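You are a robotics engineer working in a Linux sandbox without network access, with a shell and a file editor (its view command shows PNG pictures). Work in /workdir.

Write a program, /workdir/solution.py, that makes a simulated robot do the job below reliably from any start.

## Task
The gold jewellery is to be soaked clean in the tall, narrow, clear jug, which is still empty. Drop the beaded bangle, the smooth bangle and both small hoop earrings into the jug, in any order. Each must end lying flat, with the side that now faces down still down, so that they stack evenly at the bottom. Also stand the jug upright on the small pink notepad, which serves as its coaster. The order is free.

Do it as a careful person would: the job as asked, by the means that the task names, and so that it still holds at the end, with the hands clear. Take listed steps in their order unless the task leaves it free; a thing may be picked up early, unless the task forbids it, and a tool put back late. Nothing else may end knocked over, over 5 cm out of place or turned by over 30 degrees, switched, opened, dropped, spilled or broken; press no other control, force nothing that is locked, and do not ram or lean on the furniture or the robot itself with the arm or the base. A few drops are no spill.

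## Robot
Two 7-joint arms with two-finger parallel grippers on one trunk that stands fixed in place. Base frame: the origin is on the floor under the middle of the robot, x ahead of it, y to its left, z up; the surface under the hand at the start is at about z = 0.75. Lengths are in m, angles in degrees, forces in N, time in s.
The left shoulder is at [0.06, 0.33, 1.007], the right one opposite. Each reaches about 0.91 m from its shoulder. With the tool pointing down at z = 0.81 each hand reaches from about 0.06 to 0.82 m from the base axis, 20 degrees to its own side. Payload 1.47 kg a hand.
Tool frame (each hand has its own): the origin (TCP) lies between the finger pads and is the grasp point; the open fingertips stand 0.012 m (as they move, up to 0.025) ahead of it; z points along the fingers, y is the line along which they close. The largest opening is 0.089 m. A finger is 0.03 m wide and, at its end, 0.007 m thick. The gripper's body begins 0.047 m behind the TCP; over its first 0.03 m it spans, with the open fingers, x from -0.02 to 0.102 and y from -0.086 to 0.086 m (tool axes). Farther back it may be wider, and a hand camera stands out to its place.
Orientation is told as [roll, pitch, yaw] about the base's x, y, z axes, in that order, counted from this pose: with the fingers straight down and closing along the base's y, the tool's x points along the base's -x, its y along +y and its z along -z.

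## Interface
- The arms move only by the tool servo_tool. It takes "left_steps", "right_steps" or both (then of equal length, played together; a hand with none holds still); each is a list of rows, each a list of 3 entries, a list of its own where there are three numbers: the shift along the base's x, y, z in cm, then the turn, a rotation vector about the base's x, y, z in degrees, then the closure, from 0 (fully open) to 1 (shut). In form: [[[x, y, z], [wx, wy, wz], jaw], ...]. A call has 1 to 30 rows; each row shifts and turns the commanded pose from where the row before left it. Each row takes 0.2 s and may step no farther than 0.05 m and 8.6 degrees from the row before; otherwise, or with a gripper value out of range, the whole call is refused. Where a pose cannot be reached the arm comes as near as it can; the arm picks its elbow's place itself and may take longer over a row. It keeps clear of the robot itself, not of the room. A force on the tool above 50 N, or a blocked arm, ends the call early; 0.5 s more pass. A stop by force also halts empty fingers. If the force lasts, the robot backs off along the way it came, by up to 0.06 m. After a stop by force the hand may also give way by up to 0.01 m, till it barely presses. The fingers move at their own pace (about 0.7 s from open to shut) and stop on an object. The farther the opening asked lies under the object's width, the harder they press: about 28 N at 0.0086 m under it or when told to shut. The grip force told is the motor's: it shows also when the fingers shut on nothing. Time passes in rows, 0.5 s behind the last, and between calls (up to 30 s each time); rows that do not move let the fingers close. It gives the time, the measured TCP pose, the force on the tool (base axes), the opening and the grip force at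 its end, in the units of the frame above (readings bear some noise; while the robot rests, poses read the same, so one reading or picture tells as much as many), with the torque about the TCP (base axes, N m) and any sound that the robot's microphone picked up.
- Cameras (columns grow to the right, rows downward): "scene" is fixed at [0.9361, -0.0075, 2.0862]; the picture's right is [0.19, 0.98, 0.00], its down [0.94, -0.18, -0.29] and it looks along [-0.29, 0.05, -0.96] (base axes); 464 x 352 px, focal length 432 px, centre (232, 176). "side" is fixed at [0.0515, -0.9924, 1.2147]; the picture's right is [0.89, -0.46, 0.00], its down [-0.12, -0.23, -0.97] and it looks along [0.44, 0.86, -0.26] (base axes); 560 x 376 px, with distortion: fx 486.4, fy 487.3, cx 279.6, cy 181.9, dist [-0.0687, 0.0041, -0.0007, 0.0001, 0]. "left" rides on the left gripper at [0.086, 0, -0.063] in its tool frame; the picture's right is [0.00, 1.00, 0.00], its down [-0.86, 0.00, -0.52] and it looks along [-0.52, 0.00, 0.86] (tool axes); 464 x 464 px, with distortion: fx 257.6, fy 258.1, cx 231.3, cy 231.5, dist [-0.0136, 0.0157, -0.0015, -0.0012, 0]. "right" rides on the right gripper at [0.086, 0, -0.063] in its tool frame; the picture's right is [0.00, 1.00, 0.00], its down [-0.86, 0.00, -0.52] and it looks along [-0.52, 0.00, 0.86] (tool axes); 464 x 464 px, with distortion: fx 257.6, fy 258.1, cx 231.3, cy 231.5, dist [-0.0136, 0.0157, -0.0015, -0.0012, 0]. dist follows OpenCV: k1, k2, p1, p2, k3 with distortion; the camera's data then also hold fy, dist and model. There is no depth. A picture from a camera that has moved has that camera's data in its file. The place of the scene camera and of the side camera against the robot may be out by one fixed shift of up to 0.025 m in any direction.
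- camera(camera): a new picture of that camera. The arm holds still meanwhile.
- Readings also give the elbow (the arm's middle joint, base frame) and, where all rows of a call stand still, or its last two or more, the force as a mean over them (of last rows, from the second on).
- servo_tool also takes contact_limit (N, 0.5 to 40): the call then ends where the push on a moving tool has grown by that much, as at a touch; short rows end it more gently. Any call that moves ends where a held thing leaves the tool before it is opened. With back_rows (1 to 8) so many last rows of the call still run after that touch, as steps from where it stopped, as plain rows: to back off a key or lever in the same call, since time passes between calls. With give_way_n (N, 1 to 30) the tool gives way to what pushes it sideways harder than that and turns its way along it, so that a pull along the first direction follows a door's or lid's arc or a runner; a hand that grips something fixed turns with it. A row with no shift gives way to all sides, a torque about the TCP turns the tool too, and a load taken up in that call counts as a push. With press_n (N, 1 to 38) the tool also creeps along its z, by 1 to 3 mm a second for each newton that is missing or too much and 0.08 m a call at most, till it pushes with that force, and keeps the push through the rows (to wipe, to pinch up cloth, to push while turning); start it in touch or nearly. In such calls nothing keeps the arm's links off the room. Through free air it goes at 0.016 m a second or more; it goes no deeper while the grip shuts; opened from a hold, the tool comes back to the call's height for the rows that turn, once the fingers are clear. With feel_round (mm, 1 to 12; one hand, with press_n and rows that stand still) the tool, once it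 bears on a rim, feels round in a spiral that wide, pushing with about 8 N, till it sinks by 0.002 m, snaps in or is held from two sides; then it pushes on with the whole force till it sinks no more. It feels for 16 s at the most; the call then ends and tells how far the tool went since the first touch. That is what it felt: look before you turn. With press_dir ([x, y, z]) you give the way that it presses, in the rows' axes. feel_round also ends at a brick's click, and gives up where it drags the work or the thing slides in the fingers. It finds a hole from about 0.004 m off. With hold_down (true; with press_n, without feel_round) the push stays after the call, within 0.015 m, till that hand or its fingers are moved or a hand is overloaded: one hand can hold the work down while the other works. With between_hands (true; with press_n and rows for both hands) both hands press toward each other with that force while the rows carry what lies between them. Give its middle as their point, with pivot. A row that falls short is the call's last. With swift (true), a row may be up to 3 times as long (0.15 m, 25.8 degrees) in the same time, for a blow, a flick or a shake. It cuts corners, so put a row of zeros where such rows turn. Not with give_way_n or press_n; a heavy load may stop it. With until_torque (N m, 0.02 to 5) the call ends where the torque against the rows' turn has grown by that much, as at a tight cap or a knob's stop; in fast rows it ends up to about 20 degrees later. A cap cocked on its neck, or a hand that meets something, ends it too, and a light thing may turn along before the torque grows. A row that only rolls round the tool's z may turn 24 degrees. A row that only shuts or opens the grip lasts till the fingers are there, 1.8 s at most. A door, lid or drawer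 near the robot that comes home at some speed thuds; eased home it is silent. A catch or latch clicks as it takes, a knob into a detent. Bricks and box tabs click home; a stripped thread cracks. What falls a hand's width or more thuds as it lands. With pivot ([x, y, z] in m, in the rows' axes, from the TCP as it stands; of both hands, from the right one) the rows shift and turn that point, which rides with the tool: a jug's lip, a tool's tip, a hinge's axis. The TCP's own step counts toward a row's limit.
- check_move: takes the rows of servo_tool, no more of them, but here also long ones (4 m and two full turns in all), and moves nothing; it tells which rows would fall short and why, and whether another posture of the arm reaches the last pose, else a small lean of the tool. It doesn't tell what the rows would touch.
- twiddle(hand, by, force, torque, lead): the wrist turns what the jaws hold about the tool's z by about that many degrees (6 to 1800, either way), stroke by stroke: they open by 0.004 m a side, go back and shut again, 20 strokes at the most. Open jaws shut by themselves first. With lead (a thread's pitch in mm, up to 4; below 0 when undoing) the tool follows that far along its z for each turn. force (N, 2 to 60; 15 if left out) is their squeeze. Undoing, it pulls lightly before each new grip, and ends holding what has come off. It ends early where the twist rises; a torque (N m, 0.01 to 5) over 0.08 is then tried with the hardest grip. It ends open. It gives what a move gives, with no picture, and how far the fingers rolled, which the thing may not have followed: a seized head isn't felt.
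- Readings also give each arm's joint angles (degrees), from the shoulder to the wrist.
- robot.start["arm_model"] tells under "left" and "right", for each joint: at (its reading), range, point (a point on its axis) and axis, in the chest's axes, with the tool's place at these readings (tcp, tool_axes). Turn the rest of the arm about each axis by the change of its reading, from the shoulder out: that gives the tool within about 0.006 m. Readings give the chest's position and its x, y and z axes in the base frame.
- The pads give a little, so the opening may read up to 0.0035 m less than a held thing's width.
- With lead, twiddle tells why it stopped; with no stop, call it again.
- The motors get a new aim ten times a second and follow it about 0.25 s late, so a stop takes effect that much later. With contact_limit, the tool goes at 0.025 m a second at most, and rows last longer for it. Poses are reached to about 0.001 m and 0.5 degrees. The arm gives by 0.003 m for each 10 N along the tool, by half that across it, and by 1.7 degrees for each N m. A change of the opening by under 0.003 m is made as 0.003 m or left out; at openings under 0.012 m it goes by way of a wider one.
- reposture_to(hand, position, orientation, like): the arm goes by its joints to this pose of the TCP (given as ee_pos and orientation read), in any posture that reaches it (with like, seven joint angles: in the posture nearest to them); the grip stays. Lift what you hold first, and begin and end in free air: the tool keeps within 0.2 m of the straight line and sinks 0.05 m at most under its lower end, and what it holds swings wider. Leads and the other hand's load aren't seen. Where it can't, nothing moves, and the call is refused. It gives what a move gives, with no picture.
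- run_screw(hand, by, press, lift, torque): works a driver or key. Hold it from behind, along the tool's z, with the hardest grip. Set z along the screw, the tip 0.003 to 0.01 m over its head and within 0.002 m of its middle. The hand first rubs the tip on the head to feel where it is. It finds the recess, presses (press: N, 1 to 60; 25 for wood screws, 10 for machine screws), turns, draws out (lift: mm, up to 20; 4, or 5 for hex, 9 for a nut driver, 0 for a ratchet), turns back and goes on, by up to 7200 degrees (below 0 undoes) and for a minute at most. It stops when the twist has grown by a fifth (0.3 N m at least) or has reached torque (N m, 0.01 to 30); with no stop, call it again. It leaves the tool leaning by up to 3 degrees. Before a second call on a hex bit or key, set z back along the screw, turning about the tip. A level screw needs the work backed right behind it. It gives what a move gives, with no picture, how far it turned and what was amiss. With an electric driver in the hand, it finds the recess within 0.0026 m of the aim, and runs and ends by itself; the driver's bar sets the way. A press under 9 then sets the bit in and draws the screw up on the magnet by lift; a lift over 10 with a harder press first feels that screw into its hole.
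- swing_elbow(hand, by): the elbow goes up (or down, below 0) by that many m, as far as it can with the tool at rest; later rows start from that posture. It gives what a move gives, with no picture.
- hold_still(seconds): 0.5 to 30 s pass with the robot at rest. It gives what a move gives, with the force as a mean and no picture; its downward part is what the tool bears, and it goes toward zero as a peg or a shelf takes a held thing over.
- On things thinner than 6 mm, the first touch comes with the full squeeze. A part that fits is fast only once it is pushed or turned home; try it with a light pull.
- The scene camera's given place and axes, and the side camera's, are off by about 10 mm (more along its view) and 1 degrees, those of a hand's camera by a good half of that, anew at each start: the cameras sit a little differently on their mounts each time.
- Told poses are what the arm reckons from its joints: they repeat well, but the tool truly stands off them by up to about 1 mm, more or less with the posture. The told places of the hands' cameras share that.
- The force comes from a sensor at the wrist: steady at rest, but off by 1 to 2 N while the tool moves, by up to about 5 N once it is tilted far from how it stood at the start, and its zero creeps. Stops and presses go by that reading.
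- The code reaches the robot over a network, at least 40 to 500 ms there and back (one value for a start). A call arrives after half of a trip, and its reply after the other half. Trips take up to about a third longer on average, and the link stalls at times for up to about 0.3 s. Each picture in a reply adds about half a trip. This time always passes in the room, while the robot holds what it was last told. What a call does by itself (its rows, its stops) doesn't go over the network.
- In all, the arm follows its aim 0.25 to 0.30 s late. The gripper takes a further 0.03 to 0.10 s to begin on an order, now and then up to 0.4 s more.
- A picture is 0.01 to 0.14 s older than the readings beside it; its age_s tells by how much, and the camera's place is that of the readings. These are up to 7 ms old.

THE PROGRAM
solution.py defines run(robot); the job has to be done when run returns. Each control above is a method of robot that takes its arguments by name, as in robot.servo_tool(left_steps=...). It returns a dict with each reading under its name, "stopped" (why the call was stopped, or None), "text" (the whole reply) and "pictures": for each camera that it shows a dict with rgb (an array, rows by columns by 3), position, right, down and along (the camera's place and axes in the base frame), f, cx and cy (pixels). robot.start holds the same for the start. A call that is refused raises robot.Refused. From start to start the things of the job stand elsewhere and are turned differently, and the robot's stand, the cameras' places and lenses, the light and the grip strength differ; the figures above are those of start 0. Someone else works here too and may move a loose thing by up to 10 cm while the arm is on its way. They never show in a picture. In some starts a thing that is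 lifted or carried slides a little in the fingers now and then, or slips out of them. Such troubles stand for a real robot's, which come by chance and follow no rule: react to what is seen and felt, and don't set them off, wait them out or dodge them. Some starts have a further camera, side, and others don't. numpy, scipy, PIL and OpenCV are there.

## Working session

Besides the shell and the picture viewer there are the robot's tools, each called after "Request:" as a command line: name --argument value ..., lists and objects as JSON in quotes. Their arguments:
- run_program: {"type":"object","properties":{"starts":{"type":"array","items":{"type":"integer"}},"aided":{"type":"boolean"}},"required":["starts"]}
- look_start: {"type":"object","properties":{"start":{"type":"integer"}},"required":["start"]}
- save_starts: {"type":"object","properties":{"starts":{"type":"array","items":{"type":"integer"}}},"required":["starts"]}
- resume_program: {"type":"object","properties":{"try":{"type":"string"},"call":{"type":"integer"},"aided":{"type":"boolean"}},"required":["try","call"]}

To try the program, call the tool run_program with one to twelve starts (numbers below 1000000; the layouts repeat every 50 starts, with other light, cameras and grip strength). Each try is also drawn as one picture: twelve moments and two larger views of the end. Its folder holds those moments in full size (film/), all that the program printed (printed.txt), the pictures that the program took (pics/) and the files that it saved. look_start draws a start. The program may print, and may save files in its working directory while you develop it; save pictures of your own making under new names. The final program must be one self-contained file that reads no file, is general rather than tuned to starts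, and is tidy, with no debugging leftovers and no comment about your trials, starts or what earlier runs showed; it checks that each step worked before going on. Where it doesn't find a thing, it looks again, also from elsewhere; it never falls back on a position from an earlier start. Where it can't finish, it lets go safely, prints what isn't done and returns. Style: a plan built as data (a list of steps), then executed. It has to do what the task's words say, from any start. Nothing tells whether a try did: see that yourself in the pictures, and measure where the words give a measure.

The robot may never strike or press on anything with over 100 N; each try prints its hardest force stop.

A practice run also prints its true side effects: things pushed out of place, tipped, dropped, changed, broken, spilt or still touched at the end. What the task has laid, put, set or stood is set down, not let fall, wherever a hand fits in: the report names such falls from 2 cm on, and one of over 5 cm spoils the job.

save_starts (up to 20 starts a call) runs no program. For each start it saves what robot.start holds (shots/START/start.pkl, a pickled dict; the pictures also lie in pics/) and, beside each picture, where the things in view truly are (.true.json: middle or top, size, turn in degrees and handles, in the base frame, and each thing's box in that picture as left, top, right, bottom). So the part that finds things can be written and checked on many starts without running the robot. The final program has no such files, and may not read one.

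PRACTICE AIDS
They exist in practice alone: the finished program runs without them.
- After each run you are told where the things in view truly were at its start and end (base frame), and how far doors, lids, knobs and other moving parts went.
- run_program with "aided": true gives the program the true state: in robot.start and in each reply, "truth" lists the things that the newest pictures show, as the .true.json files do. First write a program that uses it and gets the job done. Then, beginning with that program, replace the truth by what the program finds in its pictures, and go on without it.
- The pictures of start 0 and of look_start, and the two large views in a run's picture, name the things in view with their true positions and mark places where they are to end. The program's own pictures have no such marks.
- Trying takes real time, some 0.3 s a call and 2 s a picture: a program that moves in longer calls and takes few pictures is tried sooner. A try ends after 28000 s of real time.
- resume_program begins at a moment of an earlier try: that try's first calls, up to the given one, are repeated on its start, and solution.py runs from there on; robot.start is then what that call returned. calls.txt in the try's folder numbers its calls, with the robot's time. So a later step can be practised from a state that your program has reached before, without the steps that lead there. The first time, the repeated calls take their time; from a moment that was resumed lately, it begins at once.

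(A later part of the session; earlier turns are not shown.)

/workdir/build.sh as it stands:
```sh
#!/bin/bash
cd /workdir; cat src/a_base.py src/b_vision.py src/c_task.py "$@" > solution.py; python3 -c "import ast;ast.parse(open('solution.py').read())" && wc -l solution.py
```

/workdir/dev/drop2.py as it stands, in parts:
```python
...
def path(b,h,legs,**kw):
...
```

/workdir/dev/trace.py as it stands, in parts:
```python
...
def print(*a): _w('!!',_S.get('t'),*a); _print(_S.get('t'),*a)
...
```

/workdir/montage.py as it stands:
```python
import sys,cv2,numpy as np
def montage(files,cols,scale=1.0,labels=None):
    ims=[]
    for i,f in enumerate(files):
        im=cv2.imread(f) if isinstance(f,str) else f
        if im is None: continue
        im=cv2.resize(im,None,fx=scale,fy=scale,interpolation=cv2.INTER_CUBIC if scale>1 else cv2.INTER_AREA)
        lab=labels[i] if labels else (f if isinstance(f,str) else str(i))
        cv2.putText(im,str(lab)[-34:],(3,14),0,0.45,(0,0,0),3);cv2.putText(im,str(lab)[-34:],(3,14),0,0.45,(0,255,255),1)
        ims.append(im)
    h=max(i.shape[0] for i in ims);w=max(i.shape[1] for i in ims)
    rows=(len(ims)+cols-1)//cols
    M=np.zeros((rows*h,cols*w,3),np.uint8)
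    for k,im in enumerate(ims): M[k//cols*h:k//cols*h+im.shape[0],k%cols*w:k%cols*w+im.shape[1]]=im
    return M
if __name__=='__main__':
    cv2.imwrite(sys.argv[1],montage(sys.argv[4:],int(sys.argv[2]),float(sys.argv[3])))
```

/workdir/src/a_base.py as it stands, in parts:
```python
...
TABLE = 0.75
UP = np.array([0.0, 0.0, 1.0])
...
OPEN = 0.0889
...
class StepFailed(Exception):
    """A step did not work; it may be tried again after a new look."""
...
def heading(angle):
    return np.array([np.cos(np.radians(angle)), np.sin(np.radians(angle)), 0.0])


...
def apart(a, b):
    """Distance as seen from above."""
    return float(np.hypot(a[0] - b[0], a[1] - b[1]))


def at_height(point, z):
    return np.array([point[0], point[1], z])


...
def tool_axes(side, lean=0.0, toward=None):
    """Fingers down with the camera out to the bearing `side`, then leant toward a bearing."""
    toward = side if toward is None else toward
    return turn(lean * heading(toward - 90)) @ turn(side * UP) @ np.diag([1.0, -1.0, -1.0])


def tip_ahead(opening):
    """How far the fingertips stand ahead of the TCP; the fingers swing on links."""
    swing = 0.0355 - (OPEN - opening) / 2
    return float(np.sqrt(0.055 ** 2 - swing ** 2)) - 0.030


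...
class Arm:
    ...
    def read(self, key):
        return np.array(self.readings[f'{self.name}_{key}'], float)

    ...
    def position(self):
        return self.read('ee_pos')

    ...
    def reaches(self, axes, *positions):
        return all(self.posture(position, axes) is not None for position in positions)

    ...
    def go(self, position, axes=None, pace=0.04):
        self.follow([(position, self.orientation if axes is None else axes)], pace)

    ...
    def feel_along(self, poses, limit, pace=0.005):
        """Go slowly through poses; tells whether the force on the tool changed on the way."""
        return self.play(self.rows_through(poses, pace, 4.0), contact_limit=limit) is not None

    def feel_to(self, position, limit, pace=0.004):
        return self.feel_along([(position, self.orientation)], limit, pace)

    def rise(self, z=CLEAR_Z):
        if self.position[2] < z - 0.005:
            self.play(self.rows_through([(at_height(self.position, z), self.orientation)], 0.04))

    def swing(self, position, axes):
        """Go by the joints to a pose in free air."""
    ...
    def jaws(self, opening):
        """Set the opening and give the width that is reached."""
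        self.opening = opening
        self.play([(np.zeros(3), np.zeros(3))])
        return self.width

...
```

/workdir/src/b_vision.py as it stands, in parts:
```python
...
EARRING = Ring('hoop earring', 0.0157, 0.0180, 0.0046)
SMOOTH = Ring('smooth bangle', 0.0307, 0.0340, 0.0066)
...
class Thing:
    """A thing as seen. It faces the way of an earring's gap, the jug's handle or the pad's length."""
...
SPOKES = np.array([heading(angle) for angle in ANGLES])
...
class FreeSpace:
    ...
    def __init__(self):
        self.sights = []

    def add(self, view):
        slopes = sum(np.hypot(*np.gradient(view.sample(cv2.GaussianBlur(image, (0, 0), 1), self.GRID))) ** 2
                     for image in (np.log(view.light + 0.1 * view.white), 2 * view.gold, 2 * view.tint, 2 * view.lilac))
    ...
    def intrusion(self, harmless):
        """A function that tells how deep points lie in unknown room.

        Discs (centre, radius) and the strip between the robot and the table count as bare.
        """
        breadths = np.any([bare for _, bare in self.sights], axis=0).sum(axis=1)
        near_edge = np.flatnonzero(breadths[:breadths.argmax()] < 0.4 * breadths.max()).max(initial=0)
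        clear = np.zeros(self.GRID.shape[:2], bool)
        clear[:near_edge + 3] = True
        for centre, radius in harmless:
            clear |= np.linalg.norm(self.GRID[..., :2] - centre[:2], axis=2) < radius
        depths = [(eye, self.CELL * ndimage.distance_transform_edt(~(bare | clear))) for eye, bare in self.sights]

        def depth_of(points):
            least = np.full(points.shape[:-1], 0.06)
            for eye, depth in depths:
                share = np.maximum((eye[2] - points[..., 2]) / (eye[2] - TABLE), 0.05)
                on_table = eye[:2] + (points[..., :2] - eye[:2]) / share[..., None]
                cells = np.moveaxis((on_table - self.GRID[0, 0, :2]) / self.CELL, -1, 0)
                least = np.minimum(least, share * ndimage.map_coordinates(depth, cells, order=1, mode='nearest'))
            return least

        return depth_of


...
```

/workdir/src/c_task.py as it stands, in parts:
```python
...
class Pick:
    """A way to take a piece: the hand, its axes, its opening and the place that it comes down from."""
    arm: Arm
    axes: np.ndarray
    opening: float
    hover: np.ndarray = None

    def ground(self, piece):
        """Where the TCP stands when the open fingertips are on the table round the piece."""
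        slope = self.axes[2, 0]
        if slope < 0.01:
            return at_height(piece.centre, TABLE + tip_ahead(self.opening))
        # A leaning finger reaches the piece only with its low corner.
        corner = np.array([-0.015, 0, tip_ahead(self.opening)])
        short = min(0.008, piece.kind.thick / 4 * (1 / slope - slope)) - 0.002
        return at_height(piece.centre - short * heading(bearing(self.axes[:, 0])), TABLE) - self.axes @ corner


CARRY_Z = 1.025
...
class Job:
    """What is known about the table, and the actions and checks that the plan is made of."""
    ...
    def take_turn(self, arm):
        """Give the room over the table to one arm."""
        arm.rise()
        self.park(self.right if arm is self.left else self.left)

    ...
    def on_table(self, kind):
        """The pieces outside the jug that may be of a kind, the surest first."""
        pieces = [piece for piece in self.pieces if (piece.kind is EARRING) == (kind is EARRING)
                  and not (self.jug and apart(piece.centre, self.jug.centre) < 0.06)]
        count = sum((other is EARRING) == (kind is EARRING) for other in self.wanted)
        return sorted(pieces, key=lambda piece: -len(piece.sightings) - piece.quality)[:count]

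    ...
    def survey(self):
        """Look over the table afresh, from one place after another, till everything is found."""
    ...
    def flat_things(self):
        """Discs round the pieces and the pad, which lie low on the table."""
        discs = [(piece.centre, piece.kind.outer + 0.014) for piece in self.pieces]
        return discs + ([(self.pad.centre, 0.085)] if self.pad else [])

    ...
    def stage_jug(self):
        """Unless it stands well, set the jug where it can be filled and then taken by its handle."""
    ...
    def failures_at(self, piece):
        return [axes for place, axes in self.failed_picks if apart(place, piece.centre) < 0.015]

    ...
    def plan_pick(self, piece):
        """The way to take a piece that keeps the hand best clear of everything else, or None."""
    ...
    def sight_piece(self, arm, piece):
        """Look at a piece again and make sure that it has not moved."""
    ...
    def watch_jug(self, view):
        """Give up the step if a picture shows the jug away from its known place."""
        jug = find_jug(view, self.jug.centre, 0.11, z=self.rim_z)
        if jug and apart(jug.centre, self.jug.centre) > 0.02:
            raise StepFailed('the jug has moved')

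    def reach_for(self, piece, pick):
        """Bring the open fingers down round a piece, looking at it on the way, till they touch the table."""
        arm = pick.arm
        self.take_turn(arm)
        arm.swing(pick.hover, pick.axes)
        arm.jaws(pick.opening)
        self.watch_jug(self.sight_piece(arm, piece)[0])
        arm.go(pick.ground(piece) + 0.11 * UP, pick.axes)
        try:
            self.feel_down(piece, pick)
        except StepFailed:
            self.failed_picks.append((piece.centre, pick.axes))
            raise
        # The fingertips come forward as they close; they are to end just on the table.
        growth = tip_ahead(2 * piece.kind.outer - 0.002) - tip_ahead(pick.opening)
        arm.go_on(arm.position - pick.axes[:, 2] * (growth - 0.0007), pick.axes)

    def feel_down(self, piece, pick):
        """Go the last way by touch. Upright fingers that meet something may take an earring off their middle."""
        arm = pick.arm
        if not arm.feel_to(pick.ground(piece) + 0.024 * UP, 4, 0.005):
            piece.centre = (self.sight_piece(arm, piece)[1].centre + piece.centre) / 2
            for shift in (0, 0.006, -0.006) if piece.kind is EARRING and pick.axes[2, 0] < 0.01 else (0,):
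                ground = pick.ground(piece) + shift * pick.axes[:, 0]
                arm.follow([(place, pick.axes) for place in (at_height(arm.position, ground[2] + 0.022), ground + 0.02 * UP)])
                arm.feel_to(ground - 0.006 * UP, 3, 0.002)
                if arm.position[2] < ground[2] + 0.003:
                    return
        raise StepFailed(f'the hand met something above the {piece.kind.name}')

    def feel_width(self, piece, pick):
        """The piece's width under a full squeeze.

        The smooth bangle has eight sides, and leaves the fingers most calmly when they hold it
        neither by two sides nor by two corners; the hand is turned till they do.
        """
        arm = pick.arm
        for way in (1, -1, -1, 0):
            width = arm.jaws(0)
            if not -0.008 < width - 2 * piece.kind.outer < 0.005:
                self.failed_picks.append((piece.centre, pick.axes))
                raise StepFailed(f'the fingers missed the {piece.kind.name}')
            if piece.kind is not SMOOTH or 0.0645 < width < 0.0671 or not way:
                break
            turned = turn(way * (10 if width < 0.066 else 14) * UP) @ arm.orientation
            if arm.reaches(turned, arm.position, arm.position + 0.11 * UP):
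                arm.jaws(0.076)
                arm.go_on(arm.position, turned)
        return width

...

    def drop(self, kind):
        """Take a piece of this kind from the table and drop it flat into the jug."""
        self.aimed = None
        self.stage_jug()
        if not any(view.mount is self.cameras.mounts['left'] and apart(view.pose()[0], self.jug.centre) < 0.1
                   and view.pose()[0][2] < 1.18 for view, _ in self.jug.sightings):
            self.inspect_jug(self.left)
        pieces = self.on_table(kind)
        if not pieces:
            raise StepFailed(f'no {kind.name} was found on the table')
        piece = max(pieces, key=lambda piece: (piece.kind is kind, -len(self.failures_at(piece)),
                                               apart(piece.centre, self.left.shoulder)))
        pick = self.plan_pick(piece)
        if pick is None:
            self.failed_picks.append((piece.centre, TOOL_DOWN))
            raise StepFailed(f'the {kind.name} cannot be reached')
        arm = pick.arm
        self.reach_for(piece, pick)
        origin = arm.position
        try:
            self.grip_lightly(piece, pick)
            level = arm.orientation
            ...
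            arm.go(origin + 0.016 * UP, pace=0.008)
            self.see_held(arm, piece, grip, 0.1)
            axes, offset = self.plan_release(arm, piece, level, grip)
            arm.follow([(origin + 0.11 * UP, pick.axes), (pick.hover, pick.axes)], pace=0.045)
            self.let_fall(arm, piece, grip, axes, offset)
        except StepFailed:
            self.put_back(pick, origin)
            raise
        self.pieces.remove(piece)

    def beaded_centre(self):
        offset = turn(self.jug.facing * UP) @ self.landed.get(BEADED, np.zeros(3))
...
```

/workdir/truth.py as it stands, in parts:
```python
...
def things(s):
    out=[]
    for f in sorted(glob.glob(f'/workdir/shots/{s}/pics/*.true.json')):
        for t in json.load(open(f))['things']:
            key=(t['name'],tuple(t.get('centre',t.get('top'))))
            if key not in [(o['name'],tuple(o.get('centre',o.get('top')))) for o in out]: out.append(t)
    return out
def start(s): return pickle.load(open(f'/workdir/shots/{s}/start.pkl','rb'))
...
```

Request:
run_program --starts '[34]' --aided true

```text
start 34: the program crashed; ended at 46 s after 24 calls; force stops 0; side effects: none; picture: runs/049_start34/film.png
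truly, at the start (base frame, m): beaded bangle middle [0.413, 0.246, 0.755], turned -19.0 degrees; jug top [0.388, -0.148, 0.758], turned -7.0 degrees; plain bangle middle [0.254, 0.365, 0.753], turned -146.0 degrees; hoop earring middle [0.609, 0.155, 0.752], turned -165.0 degrees; hoop earring middle [0.377, 0.382, 0.752], turned -137.0 degrees; water jug middle [0.412, -0.151, 0.855], turned -7.0 degrees; spiral notepad middle [0.763, 0.144, 0.754], turned 178.0 degrees; scented candle middle [0.618, 0.297, 0.806], turned -40.0 degrees; trinket dish middle [0.493, 0.415, 0.759], turned 0.0 degrees; scented candle middle [0.662, 0.392, 0.806], turned 0.0 degrees; round tray middle [0.675, 0.338, 0.757], turned 0.0 degrees; scented candle middle [0.715, 0.318, 0.8], turned -75.0 degrees; orchid vase middle [0.797, 0.298, 0.997], turned 0.0 degrees
truly, at the end (base frame, m): beaded bangle middle [0.413, 0.246, 0.755], turned -19.0 degrees; jug top [0.388, -0.148, 0.758], turned -7.0 degrees; plain bangle middle [0.254, 0.365, 0.753], turned -146.0 degrees; hoop earring middle [0.609, 0.155, 0.752], turned -165.0 degrees; hoop earring middle [0.377, 0.382, 0.752], turned -137.0 degrees; water jug middle [0.412, -0.151, 0.855], turned -7.0 degrees; spiral notepad middle [0.763, 0.144, 0.754], turned 178.0 degrees; trinket dish middle [0.493, 0.415, 0.759], turned 0.0 degrees; scented candle middle [0.618, 0.297, 0.806], turned -40.0 degrees; green pen middle [0.363, -0.514, 0.763], turned -1.0 degrees; notebook cover middle [0.34, -0.423, 0.757], turned to 0.0 degrees (shut 178.0, open 0.0); open notebook middle [0.34, -0.575, 0.755], turned 0.0 degrees; jewellery box lid middle [0.569, -0.6, 0.804], turned to -0.0 degrees (shut 0.0, open 105.0); scented candle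 middle [0.662, 0.392, 0.806], turned 0.0 degrees; ribbon marker middle [0.205, -0.496, 0.733]
truly, parts that move: notebook cover turns from 178 (shut) to 0 (open) degrees: 0 at the start, 0 to 0 on the way, 0 at the end; jewellery box lid turns from 0 (shut) to 105 (open) degrees: -0 at the start, -0 to -0 on the way, -0 at the end
 [-0.1099  0.3819  1.245 ]  11.8
 z0.775 [0.2539 0.365  0.7756] [ 0.1  0.  60.3] [  15.  -38.  -43.  181.  -44.   37. -104.] [-0.0751  0.4031  1.262 ]  13.4
 up [0.254  0.3656 1.0244] [-0.1 -0.2 59.9] [  23.  -64.  -19.  150.  -17.   93. -106.] [-0.155   0.4421  1.1799]  15.5
hover [0.2545 0.365  1.0251] [-1.000e-01 -1.000e-01 -1.799e+02] [-11. -58.   0. 150.   0.  88. -10.] [-0.1591  0.288   1.2049]  18.9
 z0.88 [0.2529 0.3646 0.8793] [  0.   -0.3 180. ] [-10. -58.   0. 174.   0.  64. -10.] [-0.1571  0.2901  1.2071]  20.3
 z0.83 [0.2551 0.3649 0.8304] [-1.0e-01  3.0e-01  1.8e+02] [-10. -51.   0. 180.   0.  50. -10.] [-0.1309  0.295   1.2331]  22.6
 z0.8 [0.2555 0.3723 0.8286] [  -1.5    0.7 -179.7] [ 32. -72. -56. 176. -57.  74.  29.] [-0.144   0.5108  1.1259] stopped in row 3 (left hand): the arm was blocked (forearm o 25.5
 z0.775 [0.253  0.3657 0.7745] [ 0.000e+00  1.000e-01 -1.798e+02] [ 35. -60. -73. 178. -71.  61.  33.] [-0.1129  0.5119  1.1661]  28.1
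 up [0.2545 0.3652 1.025 ] [-1.000e-01  0.000e+00  1.797e+02] [ 44. -72. -28. 148. -27. 100.  29.] [-0.112  0.531  1.143]  30.1
hover [0.2454 0.3297 1.0254] [-0.1 -0.1 90. ] [  1. -62.  -0. 151.  -0.  90. -89.] [-0.173  0.334  1.192]  33.9
 z0.88 [0.2439 0.3304 0.8789] [ 0.2  0.  90.1] [  1. -63.  -1. 176.  -1.  67. -89.] [-0.1771  0.3341  1.1871]  35.7
 z0.83 [0.2457 0.3305 0.8304] [ 0.   0.1 90.1] [ 15. -58. -23. 181. -23.  57. -75.] [-0.151   0.4059  1.2031]  38.1
 z0.8 [0.2449 0.3301 0.8002] [ 0.1  0.  90.1] [ 32. -61. -53. 181. -54.  60. -57.] [-0.1211  0.493   1.178 ]  39.9
 z0.775 [0.2449 0.3305 0.7751] [ 0.   0.1 89.6] [ 40. -61. -70. 180. -70.  61. -50.] [-0.0991  0.5279  1.163 ]  41.7
 up [0.2449 0.3305 0.8879] [-1.1  0.  90.6] [ 42. -81. -41. 172. -41.  86. -52.] [-0.1249  0.5461  1.0938] stopped in row 5 (left hand): the arm was blocked (forearm o 43.2
Traceback (most recent call last):
  File "solution.py", line 1375, in run
    a.swing(np.array([*P,1.025]),ax); show('hover')
    ~~~~~~~^^^^^^^^^^^^^^^^^^^^^^^^^
  File "solution.py", line 228, in swing
    raise StepFailed(f'the {self.name} arm fell short: {stop}')
<run_path>.StepFailed: the left arm fell short: stopped (left hand): the arm was blocked (forearm on something outside); the commanded pose is now the measured one
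```

```bash
cd /workdir && ./build.sh && md5sum solution.py
```

```text
1367 solution.py
358b1b0c4e20c552f583ccd03cf0aab4  solution.py
```

```bash
cd /workdir && cat > dev/p3.py <<'E'
import sys; sys.path[:0]=['/workdir','/workdir/dev']
from truth import things,start
exec(open('src/a_base.py').read()+open('src/b_vision.py').read()+open('src/c_task.py').read())
class R: start=start(34)
j=Job(R); a=j.left
near=[]
for s in range(40):
    for t in things(s):
        if t['name'] in('hoop earring','plain bangle','beaded bangle'):
            d=apart(t['centre'],start(s)['arm_model']['left']['point'][0])
            if d<.27: near.append((round(d,3),s,t['name'][0],t['centre'][:2]))
print(sorted(near))
for lim in (175,179):
    a.high[3]=lim
    for P in ((.254,.365),(.266,.338),(.286,.372)):
        out=[]; pc=Thing(SMOOTH,np.array([*P,.7533]))
        for side in (90,120,140,160,220,240,270):
            for lean in range(0,20):
                k=Pick(a,tool_axes(side,lean),.078)
                if a.reaches(k.axes,k.ground(pc)): break
            out.append((side,lean))
        print(lim,P,out)
E
python3 dev/p3.py; grep -h -A9 "^pick smooth" runs/046_start157/trace.txt runs/043_start107/trace.txt runs/045_start134/trace.txt runs/04[34]_start101/trace.txt | grep "^pick\|grip\|!!\|dropped" | cut -c1-170
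```

```text
[(0.197, 34, 'p', [0.254, 0.365]), (0.206, 7, 'p', [0.266, 0.338]), (0.233, 1, 'p', [0.29, 0.368]), (0.253, 1, 'h', [0.236, 0.148]), (0.266, 26, 'p', [0.325, 0.351])]
175 (0.254, 0.365) [(90, 19), (120, 19), (140, 15), (160, 13), (220, 13), (240, 15), (270, 19)]
175 (0.266, 0.338) [(90, 19), (120, 15), (140, 11), (160, 10), (220, 11), (240, 14), (270, 19)]
175 (0.286, 0.372) [(90, 19), (120, 8), (140, 6), (160, 5), (220, 5), (240, 6), (270, 9)]
179 (0.254, 0.365) [(90, 19), (120, 12), (140, 9), (160, 8), (220, 8), (240, 9), (270, 15)]
179 (0.266, 0.338) [(90, 17), (120, 8), (140, 6), (160, 6), (220, 6), (240, 7), (270, 14)]
179 (0.286, 0.372) [(90, 0), (120, 0), (140, 0), (160, 0), (220, 0), (240, 0), (270, 0)]
pick smooth bangle [0.264 0.339] left side -120 lean 12 cost 0.654 t 294.6
  grip 63.5/20.5 63.5/21.0 76.3/0.0 63.5/20.6 76.3/0.1 63.2/21.0 61.7/0.0 61.7/0.0 z 0.7751 Fz 0.6
!! 373.1 drop the smooth bangle into the jug: the smooth bangle slipped
dropped False t 379.7 h(11,-34,2)t0 h(-9,27,2)t0 b(1,1,10)t0 seen  beads 0.027
pick smooth bangle [0.28  0.323] left side -130 lean 6 cost 0.630 t 409.2
  grip 63.2/20.5 63.2/21.0 63.2/20.8 63.2/20.9 63.2/2.5 z 0.7724 Fz 0.3
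pick smooth bangle [0.267 0.337] left side 120 lean 12 cost 0.654 t 184.1
  grip 67.7/27.0 63.4/26.8 63.4/27.1 63.4/26.6 63.4/1.4 63.4/2.6 z 0.7741 Fz 0.1
dropped True t 233.1 h(9,-33,2)t0 h(-9,27,2)t0 p(-1,-1,18)t0 b(-0,1,10)t0 seen  beads 0.010
pick smooth bangle [0.254 0.366] left side -120 lean 12 cost 0.658 t 179.2
  grip 63.7/27.7 63.7/27.7 63.7/27.6 63.7/27.5 69.1/0.1 63.7/0.2 63.7/1.8 z 0.7727 Fz -0.1
dropped True t 224.0 h(-24,-1,2)t0 h(35,9,2)t0 p(-0,-1,18)t0 b(1,-1,10)t0 seen  beads 0.005
pick smooth bangle [0.289 0.368] left side -80 lean 6 cost 0.629 t 174.3
  grip 63.3/20.5 63.3/20.4 66.9/21.1 66.9/1.6 66.9/1.9 z 0.7712 Fz 0.1
dropped True t 217.8 h(4,-27,2)t0 h(-7,30,2)t0 p(-4,1,18)t0 b(-3,1,10)t0 seen  beads 0.008
pick smooth bangle [0.289 0.368] left side -90 lean 6 cost 0.630 t 184.0
  grip 67.2/20.7 67.2/20.8 76.4/0.1 67.5/21.0 76.7/0.1 63.3/20.7 63.3/2.3 z 0.7722 Fz 0.3
dropped True t 230.7 h(0,-28,2)t0 h(-2,27,2)t0 p(2,2,18)t0 b(1,-0,10)t0 seen  beads 0.013
```

```bash
cd /workdir && awk '{printf "%s:%s:%s ",$1,$2,substr($4,1,3)}' runs/047_start201/calls.txt | tr ' ' '\n' | grep cam | tr '\n' ' '; echo; ls runs/047_start201/pics | grep png | tr '\n' ' '; cat dev/lk.py | head -20
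```

```text
5:8.8:cam 7:15.1:cam 9:23.1:cam 12:32.0:cam 16:38.6:cam 29:64.7:cam 33:71.2:cam 37:76.3:cam 40:82.7:cam 48:93.7:cam 51:98.1:cam 53:100.0:cam 57:104.7:cam 61:110.2:cam 64:116.5:cam 72:126.3:cam 75:130.9:cam 77:132.8:cam 81:137.6:cam 85:144.2:cam 88:150.5:cam 100:165.9:cam 103:170.2:cam 105:172.1:cam 109:177.8:cam 113:185.4:cam 116:191.8:cam 131:209.8:cam 134:214.2:cam 136:216.1:cam 140:220.4:cam 143:223.9:cam 145:229.8:cam 147:237.2:cam 149:245.5:cam 152:254.0:cam 155:261.7:cam 158:271.7:cam 160:277.5:cam 163:285.2:cam 166:288.1:cam 170:294.5:cam 173:298.8:cam 176:303.9:cam 185:322.3:cam 188:327.6:cam 191:332.7:cam 194:337.8:cam 197:342.2:cam 204:354.8:cam 
000_left.png 000_right.png 000_scene.png 000_side.png 006_left.png 009_left.png 012_left.png 016_right.png 021_right.png 037_right.png 042_left.png 047_left.png 051_left.png 061_left.png 064_left.png 067_left.png 071_left.png 076_left.png 080_left.png 089_left.png 093_left.png 095_left.png 099_left.png 104_left.png 108_left.png 121_left.png 125_left.png 127_left.png 132_left.png 136_left.png 140_left.png 157_left.png 160_left.png 162_left.png 167_left.png 170_left.png 172_left.png 175_left.png 177_left.png 181_right.png 184_left.png 188_right.png 190_right.png 194_left.png 197_left.png 201_right.png 204_right.png 208_right.png 218_right.png 221_right.png 224_right.png 227_right.png 231_right.png 238_right.png import sys,pickle,glob,numpy as np
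np.set_printoptions(precision=3,suppress=True,linewidth=200)
def looks(run):
    L=pickle.load(open(f'runs/{run}/looks.pkl','rb')); fs=[f for f in sorted(glob.glob(f'runs/{run}/pics/*.png')) if '/000_' not in f]
    for l,f in zip(L,fs): l['file']=f
    return L
if __name__=='__main__':
    for l in looks(sys.argv[1]):
        if float(sys.argv[2])<=l['time']<=float(sys.argv[3]):
            print(l['time'],l.get('file','')[-13:],l['pos'],l['w'],*[f"{n[:5]}{np.array(t['centre'])} y{t['yaw']} t{t['tilt']}" for n in sys.argv[4:] for t in l['truth'].get(n,[])])
```

```bash
cd /workdir/runs/047_start201/pics && python3 /workdir/montage.py /workdir/m.png 4 0.68 006_left.png 009_left.png 012_left.png 104_left.png 136_left.png 140_left.png 157_left.png 167_left.png
```

```text
(no output)
```

View /workdir/m.png

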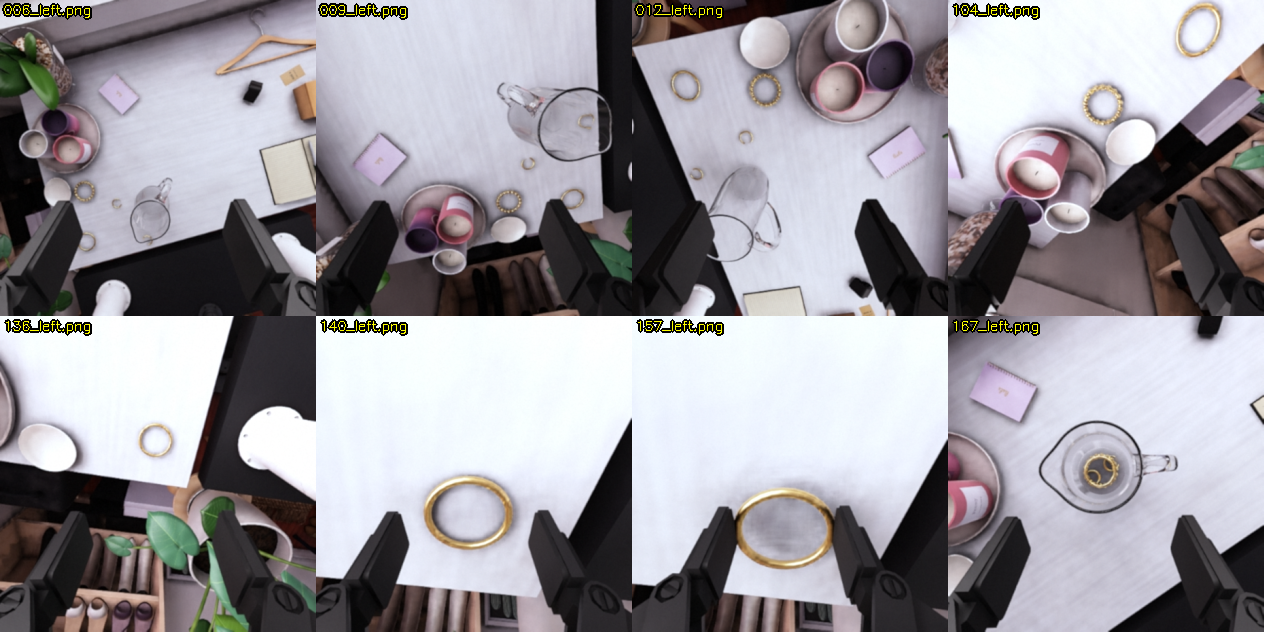

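```bash
cd /workdir && cp -r src src_v2 && python3 - <<'E'
p='src/c_task.py'; s=open(p).read()
def rep(a,b):
    global s
    assert s.count(a)==1,(a,s.count(a)); s=s.replace(a,b)
rep('''    hover: np.ndarray = None

    def ground(self, piece):
        """Where the TCP stands when the open fingertips are on the table round the piece."""
        slope = self.axes[2, 0]
        if slope < 0.01:
            return at_height(piece.centre, TABLE + tip_ahead(self.opening))
        # A leaning finger reaches the piece only with its low corner.
        corner = np.array([-0.015, 0, tip_ahead(self.opening)])
''','''    hover: np.ndarray = None

    @property
    def upright(self):
        return self.axes[2, 0] < 0.01

    def ground(self, piece):
        """Where the TCP stands when the open fingertips are on the table round the piece."""
        if self.upright:
            return at_height(piece.centre, TABLE + tip_ahead(self.opening))
        # A leaning finger reaches the piece only with its low corner.
        slope, corner = self.axes[2, 0], np.array([-0.015, 0, tip_ahead(self.opening)])
''')
rep("if piece.kind is EARRING and pick.axes[2, 0] < 0.01 else","if piece.kind is EARRING and pick.upright else")
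rep('''    def reach_for(self, piece, pick):
        """Bring the open fingers down round a piece, looking at it on the way, till they touch the table."""
        arm = pick.arm
        self.take_turn(arm)
        arm.swing(pick.hover, pick.axes)
        arm.jaws(pick.opening)
        self.watch_jug(self.sight_piece(arm, piece)[0])
        arm.go(pick.ground(piece) + 0.11 * UP, pick.axes)
        try:
''','''    def hover_over(self, piece, pick):
        """Bring the open fingers over a piece, making sure that it and the jug are still in place."""
        arm = pick.arm
        self.take_turn(arm)
        arm.swing(pick.hover, pick.axes)
        arm.jaws(pick.opening)
        self.watch_jug(self.sight_piece(arm, piece)[0])
        arm.go(pick.ground(piece) + 0.11 * UP, pick.axes)

    def slide_out(self, piece):
        """Slide a bangle by its hole, with shut fingers, if it lies too near the shoulder for an upright hand."""
        reach = apart(piece.centre, self.left.shoulder)
        way = (0.30 - reach) * heading(0)
        if reach > 0.25 or self.free.intrusion(self.flat_things())(piece.centre + way + 0.035 * SPOKES).max() > 0.012:
            return
        pick = self.plan_pick(piece)
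        if pick is None:
            return
        arm = pick.arm
        self.hover_over(piece, pick)
        ground = at_height(piece.centre, TABLE + 0.015 * pick.axes[2, 0]) - tip_ahead(0) * pick.axes[:, 2]
        try:
            arm.jaws(0)
            arm.feel_along([(ground + height * UP, pick.axes) for height in (0.03, -0.006)], 3, 0.003)
            if arm.position[2] > ground[2] + 0.003:
                raise StepFailed(f'the hand met something above the {piece.kind.name}')
            arm.go(arm.position + 0.002 * UP)
            arm.feel_to(arm.position + way, 5)
        finally:
            arm.rise()
            arm.jaws(OPEN)
        self.survey()

    def reach_for(self, piece, pick):
        """Bring the open fingers down round a piece, looking at it on the way, till they touch the table."""
        arm = pick.arm
        self.hover_over(piece, pick)
        try:
''')
rep('''        neither by two sides nor by two corners; the hand is turned till they do.
''','''        neither by two sides nor by two corners; an upright hand is turned till they do.
        Leaning fingers would ride up on it there.
''')
rep("if piece.kind is not SMOOTH or 0.0645 < width < 0.0671 or not way:","if piece.kind is not SMOOTH or 0.0645 < width < 0.0671 or not (way and pick.upright):")
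rep('''    def drop(self, kind):
        """Take a piece of this kind from the table and drop it flat into the jug."""
        self.aimed = None
        self.stage_jug()
''','''    def choose_piece(self, kind):
        pieces = self.on_table(kind)
        if not pieces:
            raise StepFailed(f'no {kind.name} was found on the table')
        return max(pieces, key=lambda piece: (piece.kind is kind, -len(self.failures_at(piece)),
                                              apart(piece.centre, self.left.shoulder)))

    def drop(self, kind):
        """Take a piece of this kind from the table and drop it flat into the jug."""
        self.aimed = None
        self.stage_jug()
        if kind is SMOOTH:
            self.slide_out(self.choose_piece(kind))
''')
rep('''        pieces = self.on_table(kind)
        if not pieces:
            raise StepFailed(f'no {kind.name} was found on the table')
        piece = max(pieces, key=lambda piece: (piece.kind is kind, -len(self.failures_at(piece)),
                                               apart(piece.centre, self.left.shoulder)))
        pick = self.plan_pick(piece)
''','''        piece = self.choose_piece(kind)
        pick = self.plan_pick(piece)
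''')
open(p,'w').write(s)
E
./build.sh dev/trace.py
```

```text
1518 solution.py
```

Request:
run_program --starts '[184,234,207,251]' --aided true

```text
start 184: the program ran to its end; ended at 326 s after 172 calls; force stops 0; side effects: none; picture: runs/050_start184/film.png
truly, at the start (base frame, m): beaded bangle middle [0.413, 0.246, 0.755], turned -19.0 degrees; jug top [0.388, -0.148, 0.758], turned -7.0 degrees; plain bangle middle [0.254, 0.365, 0.753], turned -146.0 degrees; hoop earring middle [0.609, 0.155, 0.752], turned -165.0 degrees; hoop earring middle [0.377, 0.382, 0.752], turned -137.0 degrees; water jug middle [0.412, -0.151, 0.855], turned -7.0 degrees; spiral notepad middle [0.763, 0.144, 0.754], turned 178.0 degrees; trinket dish middle [0.493, 0.415, 0.759], turned 0.0 degrees; scented candle middle [0.618, 0.297, 0.806], turned -40.0 degrees; scented candle middle [0.662, 0.392, 0.806], turned 0.0 degrees; round tray middle [0.675, 0.338, 0.757], turned 0.0 degrees; scented candle middle [0.715, 0.318, 0.8], turned -75.0 degrees
truly, at the end (base frame, m): beaded bangle middle [0.765, 0.144, 0.777], turned -15.0 degrees; jug top [0.765, 0.143, 0.767], turned -121.0 degrees; plain bangle middle [0.766, 0.147, 0.785], turned -143.0 degrees; hoop earring middle [0.736, 0.133, 0.769], turned -151.0 degrees; hoop earring middle [0.789, 0.153, 0.769], turned 19.0 degrees; water jug middle [0.752, 0.122, 0.864], turned -121.0 degrees; spiral notepad middle [0.763, 0.144, 0.754], turned 178.0 degrees; green pen middle [0.363, -0.514, 0.763], turned -1.0 degrees; notebook cover middle [0.34, -0.423, 0.757], turned to 0.0 degrees (shut 178.0, open 0.0); open notebook middle [0.34, -0.575, 0.755], turned 0.0 degrees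; jewellery box lid middle [0.569, -0.6, 0.804], turned to -0.0 degrees (shut 0.0, open 105.0); ribbon marker middle [0.205, -0.496, 0.733]
truly, parts that move: notebook cover turns from 178 (shut) to 0 (open) degrees: 0 at the start, 0 to 0 on the way, 0 at the end; jewellery box lid turns from 0 (shut) to 105 (open) degrees: -0 at the start, -0 to -0 on the way, -0 at the end
326.0 Done.
['stands True t 321.9 floor 0.759 jug-pad 1,-1 tilt 0 h(-28,-10,11)t0 h(25,10,11)t0 p(2,4,27)t0 b(1,1,19)t0']

start 234: the program ran to its end; ended at 433 s after 247 calls; force stops 0; side effects: none; picture: runs/050_start234/film.png
truly, at the start (base frame, m): beaded bangle middle [0.413, 0.246, 0.755], turned -19.0 degrees; jug top [0.388, -0.148, 0.758], turned -7.0 degrees; plain bangle middle [0.254, 0.365, 0.753], turned -146.0 degrees; hoop earring middle [0.609, 0.155, 0.752], turned -165.0 degrees; hoop earring middle [0.377, 0.382, 0.752], turned -137.0 degrees; water jug middle [0.412, -0.151, 0.855], turned -7.0 degrees; spiral notepad middle [0.763, 0.144, 0.754], turned 178.0 degrees; trinket dish middle [0.493, 0.415, 0.759], turned 0.0 degrees; scented candle middle [0.618, 0.297, 0.806], turned -40.0 degrees; soft leather tie belt middle [0.657, -0.362, 0.768], its own corners [[0.644, -0.378, 0.779], [0.669, -0.347, 0.776], [0.662, -0.343, 0.754], [0.637, -0.373, 0.754]], 8% lying open; scented candle middle [0.662, 0.392, 0.806], turned 0.0 degrees; notebook cover middle [0.34, -0.423, 0.757], turned to 0.0 degrees (shut 178.0, open 0.0)
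truly, at the end (base frame, m): beaded bangle middle [0.765, 0.145, 0.777], turned -9.0 degrees; jug top [0.764, 0.146, 0.767], turned -121.0 degrees; plain bangle middle [0.765, 0.146, 0.785], turned -123.0 degrees; hoop earring middle [0.733, 0.131, 0.769], turned -146.0 degrees; hoop earring middle [0.787, 0.157, 0.769], turned 30.0 degrees; water jug middle [0.751, 0.125, 0.864], turned -121.0 degrees; spiral notepad middle [0.763, 0.144, 0.754], turned 178.0 degrees; green pen middle [0.363, -0.514, 0.763], turned -1.0 degrees; notebook cover middle [0.34, -0.423, 0.757], turned to 0.0 degrees (shut 178.0, open 0.0); open notebook middle [0.34, -0.575, 0.755], turned 0.0 degrees; ribbon marker middle [0.205, -0.496, 0.733]
truly, parts that move: notebook cover turns from 178 (shut) to 0 (open) degrees: 0 at the start, 0 to 0 on the way, 0 at the end; jewellery box lid turns from 0 (shut) to 105 (open) degrees: -0 at the start, -0 to -0 on the way, -0 at the end
235.6 drop the smooth bangle into the jug: the smooth bangle slipped, and may have turned over if it fell
432.8 Done.
['stands True t 429.2 floor 0.759 jug-pad 0,2 tilt 0 h(-30,-15,11)t0 h(24,11,11)t0 p(2,0,27)t0 b(2,-1,19)t0']

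start 207: the program ran to its end; ended at 457 s after 244 calls; force stops 0; side effects: none; picture: runs/050_start207/film.png
truly, at the start (base frame, m): beaded bangle middle [0.425, 0.234, 0.755], turned -132.0 degrees; jug top [0.262, -0.006, 0.758], turned 80.0 degrees; plain bangle middle [0.266, 0.338, 0.753], turned 27.0 degrees; hoop earring middle [0.466, 0.121, 0.752], turned -74.0 degrees; hoop earring middle [0.393, 0.133, 0.752], turned -167.0 degrees; water jug middle [0.266, 0.018, 0.855], turned 80.0 degrees; spiral notepad middle [0.78, -0.041, 0.754], turned -154.0 degrees; trinket dish middle [0.493, 0.415, 0.759], turned 0.0 degrees; scented candle middle [0.618, 0.297, 0.806], turned -40.0 degrees; soft leather tie belt middle [0.657, -0.362, 0.768], its own corners [[0.644, -0.378, 0.779], [0.669, -0.347, 0.776], [0.662, -0.343, 0.754], [0.637, -0.373, 0.754]], 8% lying open; scented candle middle [0.662, 0.392, 0.806], turned 0.0 degrees
truly, at the end (base frame, m): beaded bangle middle [0.791, -0.031, 0.777], turned -118.0 degrees; jug top [0.781, -0.041, 0.767], turned -133.0 degrees; plain bangle middle [0.793, -0.028, 0.785], turned 49.0 degrees; hoop earring middle [0.801, -0.064, 0.769], turned -75.0 degrees; hoop earring middle [0.783, -0.008, 0.769], turned 115.0 degrees; water jug middle [0.764, -0.059, 0.864], turned -133.0 degrees; spiral notepad middle [0.78, -0.041, 0.754], turned -154.0 degrees; green pen middle [0.363, -0.514, 0.763], turned -1.0 degrees; notebook cover middle [0.34, -0.423, 0.757], turned to 0.0 degrees (shut 178.0, open 0.0); open notebook middle [0.34, -0.575, 0.755], turned 0.0 degrees; jewellery box lid middle [0.569, -0.6, 0.804], turned to -0.0 degrees (shut 0.0, open 105.0); ribbon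 marker middle [0.205, -0.496, 0.733]
truly, parts that move: notebook cover turns from 178 (shut) to 0 (open) degrees: 0 at the start, 0 to 0 on the way, 0 at the end; jewellery box lid turns from 0 (shut) to 105 (open) degrees: -0 at the start, -0 to -0 on the way, -0 at the end
350.8 stand the jug on the notepad: the jug slipped in the fingers
457.1 Done.
['stands True t 453.0 floor 0.759 jug-pad 0,-0 tilt 0 h(21,-23,11)t0 h(3,33,11)t0 p(13,13,27)t0 b(11,10,19)t0']

start 251: the program ran to its end; ended at 371 s after 202 calls; force stops 0; side effects: none; picture: runs/050_start251/film.png
truly, at the start (base frame, m): beaded bangle middle [0.472, 0.325, 0.755], turned 0.0 degrees; jug top [0.373, 0.094, 0.758], turned -45.0 degrees; plain bangle middle [0.29, 0.368, 0.753], turned -144.0 degrees; hoop earring middle [0.397, 0.224, 0.752], turned -83.0 degrees; hoop earring middle [0.236, 0.148, 0.752], turned 139.0 degrees; water jug middle [0.39, 0.077, 0.855], turned -45.0 degrees; spiral notepad middle [0.78, 0.109, 0.754], turned 30.0 degrees; trinket dish middle [0.493, 0.415, 0.759], turned 0.0 degrees; scented candle middle [0.662, 0.392, 0.806], turned 0.0 degrees; scented candle middle [0.618, 0.297, 0.806], turned -40.0 degrees
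truly, at the end (base frame, m): beaded bangle middle [0.781, 0.112, 0.777], turned -3.0 degrees; jug top [0.782, 0.113, 0.767], turned -124.0 degrees; plain bangle middle [0.782, 0.112, 0.785], turned -125.0 degrees; hoop earring middle [0.784, 0.088, 0.769], turned -96.0 degrees; hoop earring middle [0.782, 0.138, 0.769], turned 86.0 degrees; water jug middle [0.769, 0.093, 0.864], turned -124.0 degrees; spiral notepad middle [0.78, 0.109, 0.754], turned 30.0 degrees; green pen middle [0.363, -0.514, 0.763], turned -1.0 degrees; notebook cover middle [0.34, -0.423, 0.757], turned to 0.0 degrees (shut 178.0, open 0.0); open notebook middle [0.34, -0.575, 0.755], turned 0.0 degrees; jewellery box lid middle [0.569, -0.6, 0.804], turned to -0.0 degrees (shut 0.0, open 105.0); ribbon marker middle [0.205, -0.496, 0.733]
truly, parts that move: notebook cover turns from 178 (shut) to 0 (open) degrees: 0 at the start, 0 to 0 on the way, 0 at the end; jewellery box lid turns from 0 (shut) to 105 (open) degrees: -0 at the start, -0 to -0 on the way, -0 at the end
371.2 Done.
['stands True t 365.9 floor 0.759 jug-pad 2,4 tilt 0 h(2,-25,11)t0 h(-0,25,11)t0 p(-0,-1,27)t0 b(-1,-1,19)t0']
```

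```bash
cd /workdir; for s in 184 234 207 251; do echo "== $s"; sed -n '/^dropped True.* b(/,$p' runs/050_start$s/trace.txt | grep "^pick\|grip\|!!\|^dropped\|touch\|survey\|held" | head -22 | cut -c1-175; done
```

```text
== 184
dropped True t 197.0 h(-30,-7,2)t0 h(25,6,2)t0 b(-0,0,10)t0 seen 0,1 beads 0.021
pick smooth bangle [0.253 0.364] left side -130 lean 12 cost 0.655 t 197.0
  touch -1,-1,2 /10 F [0.5 0.1 1.2] tq [ 0.    0.05 -0.01]
  grip 63.7/27.6 69.1/0.0 63.4/0.2 63.7/2.5 z 0.7739 Fz 0.2
  held t 231.8 F 2.1 off -0,-0,-0 err -1,-1,1 true tilt 1 from jug -299,421,-196
  held t 237.5 F 2.4 off -0,0,-0 err -2,-0,-1 true tilt 0 from jug 1,0,39
  held t 239.7 F 2.6 off -0,0,-0 err -2,-2,0 true tilt 0 from jug -0,1,6
dropped True t 246.2 h(-30,-7,2)t0 h(25,5,2)t0 p(1,3,18)t0 b(-0,0,10)t0 seen  beads 0.010
!! 326.0 Done.
== 234
dropped True t 184.4 h(-33,-10,2)t0 h(25,7,2)t0 b(1,-1,10)t0 seen 1,-1 beads 0.023
pick smooth bangle [0.254 0.366] left side 160 lean 12 cost 0.656 t 184.4
  touch -9,4,4 /10 F [-0.4 -0.5  1.4] tq [ 0.02 -0.01 -0.03]
  grip 62.5/27.4 60.5/0.1 z 0.7775 Fz -0.2
  touch 0,5,50 /10 F [-0.5 -0.4  0.2] tq [ 0.04 -0.09 -0.01]
!! 235.6 drop the smooth bangle into the jug: the smooth bangle slipped, and may have turned over if it fell
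dropped False t 241.8 h(-33,-10,2)t0 h(25,7,2)t0 b(1,-1,10)t0 seen  beads 0.023
survey t 259.0 views 3 ['b2(-1,-0)', 'h0(492,394)', 's2(-0,1)', 'h1(-2,-1)'] jug [ 0.458 -0.068] -131 pad [0.765 0.143]
survey t 309.9 views 3 ['h1(-2,-1)', 's1(-0,1)', 'b1(-1,-8)', 'h0(-0,-5)'] jug [ 0.458 -0.067] -131 pad [0.765 0.143]
pick smooth bangle [0.339 0.401] left side -70 lean 0 cost 0.154 t 316.3
  touch 0,-3,2 /10 F [-0.1 -0.5  0.7] tq [ 0.08 -0.01  0.01]
  grip 63.1/27.2 76.3/0.1 66.4/27.7 66.4/2.2 z 0.7697 Fz -0.2
  held t 343.9 F 2.7 off 1,-0,-0 err -0,1,0 true tilt 0 from jug -119,467,-193
  held t 348.4 F 2.6 off -0,-0,0 err -0,1,1 true tilt 0 from jug 1,-2,38
  held t 350.1 F 2.1 off -0,-0,0 err -0,1,0 true tilt 0 from jug 1,-0,5
dropped True t 354.5 h(-33,-10,2)t0 h(25,7,2)t0 p(1,-0,18)t0 b(1,-1,10)t0 seen  beads 0.007
!! 432.8 Done.
== 207
dropped True t 204.3 h(8,-34,2)t0 h(-7,24,2)t0 b(0,0,10)t0 seen -0,0 beads 0.034
survey t 255.9 views 3 ['s3(0,-1)', 'b3(0,-2)', 'h0(476,380)', 'h0(1,-4)'] jug [ 0.534 -0.081] -135 pad [ 0.78  -0.043]
pick smooth bangle [0.344 0.329] left side -10 lean 0 cost 0.000 t 262.2
  touch 1,1,3 /10 F [0.3 0.6 0.8] tq [-0.06  0.05  0.  ]
  grip 67.7/27.4 76.3/0.1 67.3/27.2 67.7/27.8 76.3/0.0 63.7/28.0 63.7/0.2 63.4/1.9 z 0.7707 Fz -0.3
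  held t 301.0 F 2.1 off -2,1,-0 err 0,-1,1 true tilt 0 from jug -193,411,-195
  held t 306.8 F 2.2 off -3,1,-0 err -0,-0,0 true tilt 0 from jug -2,1,39
  held t 309.6 F 2.3 off -2,1,-0 err -1,-0,1 true tilt 0 from jug 0,-2,4
dropped True t 314.7 h(8,-34,2)t0 h(-7,24,2)t0 p(0,-2,18)t0 b(0,0,10)t0 seen  beads 0.011
!! 350.8 stand the jug on the notepad: the jug slipped in the fingers
survey t 377.1 views 3 ['b3(2,-4)', 'h1(515,411)', 'h0(490,394)', 'h0(-17,-1)', 'h0(-0,-7)'] jug [ 0.504 -0.102] -146 pad [ 0.78  -0.043]
!! 457.1 Done.
== 251
dropped True t 191.3 h(4,-25,2)t0 h(-2,25,2)t0 b(-1,-2,10)t0 seen -1,-1 beads 0.041
survey t 237.4 views 3 ['b3(-0,-1)', 'h3(-0,1)', 's2(0,-0)', 'h0(0,-1)'] jug [0.512 0.025] -120 pad [0.78 0.11]
pick smooth bangle [0.341 0.365] left side -60 lean 0 cost 0.009 t 244.4
  touch 8,2,4 /10 F [-0.3  0.1  1.1] tq [ 0.03 -0.06 -0.01]
   stop 276.0 left stopped in row 1 (left hand): the held thing left the tool; the comman [0.342  0.3649 0.7699]
  grip 63.2/23.6 76.3/0.1 66.5/24.0 66.5/0.1 66.0/11.6 66.0/1.2 72.1/0.0 66.0/0.0 66.0/1.9 z 0.77 Fz -0.3
  held t 284.0 F 1.6 off -5,-1,0 err -0,0,1 true tilt 0 from jug -173,344,-193
  held t 288.7 F 1.9 off -6,-0,-0 err -1,-0,0 true tilt 0 from jug -4,2,38
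  held t 290.8 F 1.9 off -6,-0,-0 err -1,0,0 true tilt 0 from jug 0,-1,5
dropped True t 295.7 h(4,-25,2)t0 h(-2,25,2)t0 p(0,-1,18)t0 b(-1,-2,10)t0 seen  beads 0.006
!! 371.2 Done.
```

```bash
cd /workdir && python3 - <<'E'
def rep(p,a,b):
    s=open(p).read(); assert s.count(a)==1,(a,s.count(a)); open(p,'w').write(s.replace(a,b))
rep('src/b_vision.py','''        self.sights = []

    def add(self, view):''','''        self.sights = []
        self.vacated = []  # Discs (centre, radius) from which a piece has since been taken.

    def add(self, view):''')
rep('src/b_vision.py','for centre, radius in harmless:','for centre, radius in harmless + self.vacated:')
rep('src/c_task.py','''        self.pieces.remove(piece)
''','''        self.pieces.remove(piece)
        self.free.vacated.append((piece.centre, piece.kind.outer + 0.014))
''')
E
./build.sh dev/trace.py
```

```text
1520 solution.py
```

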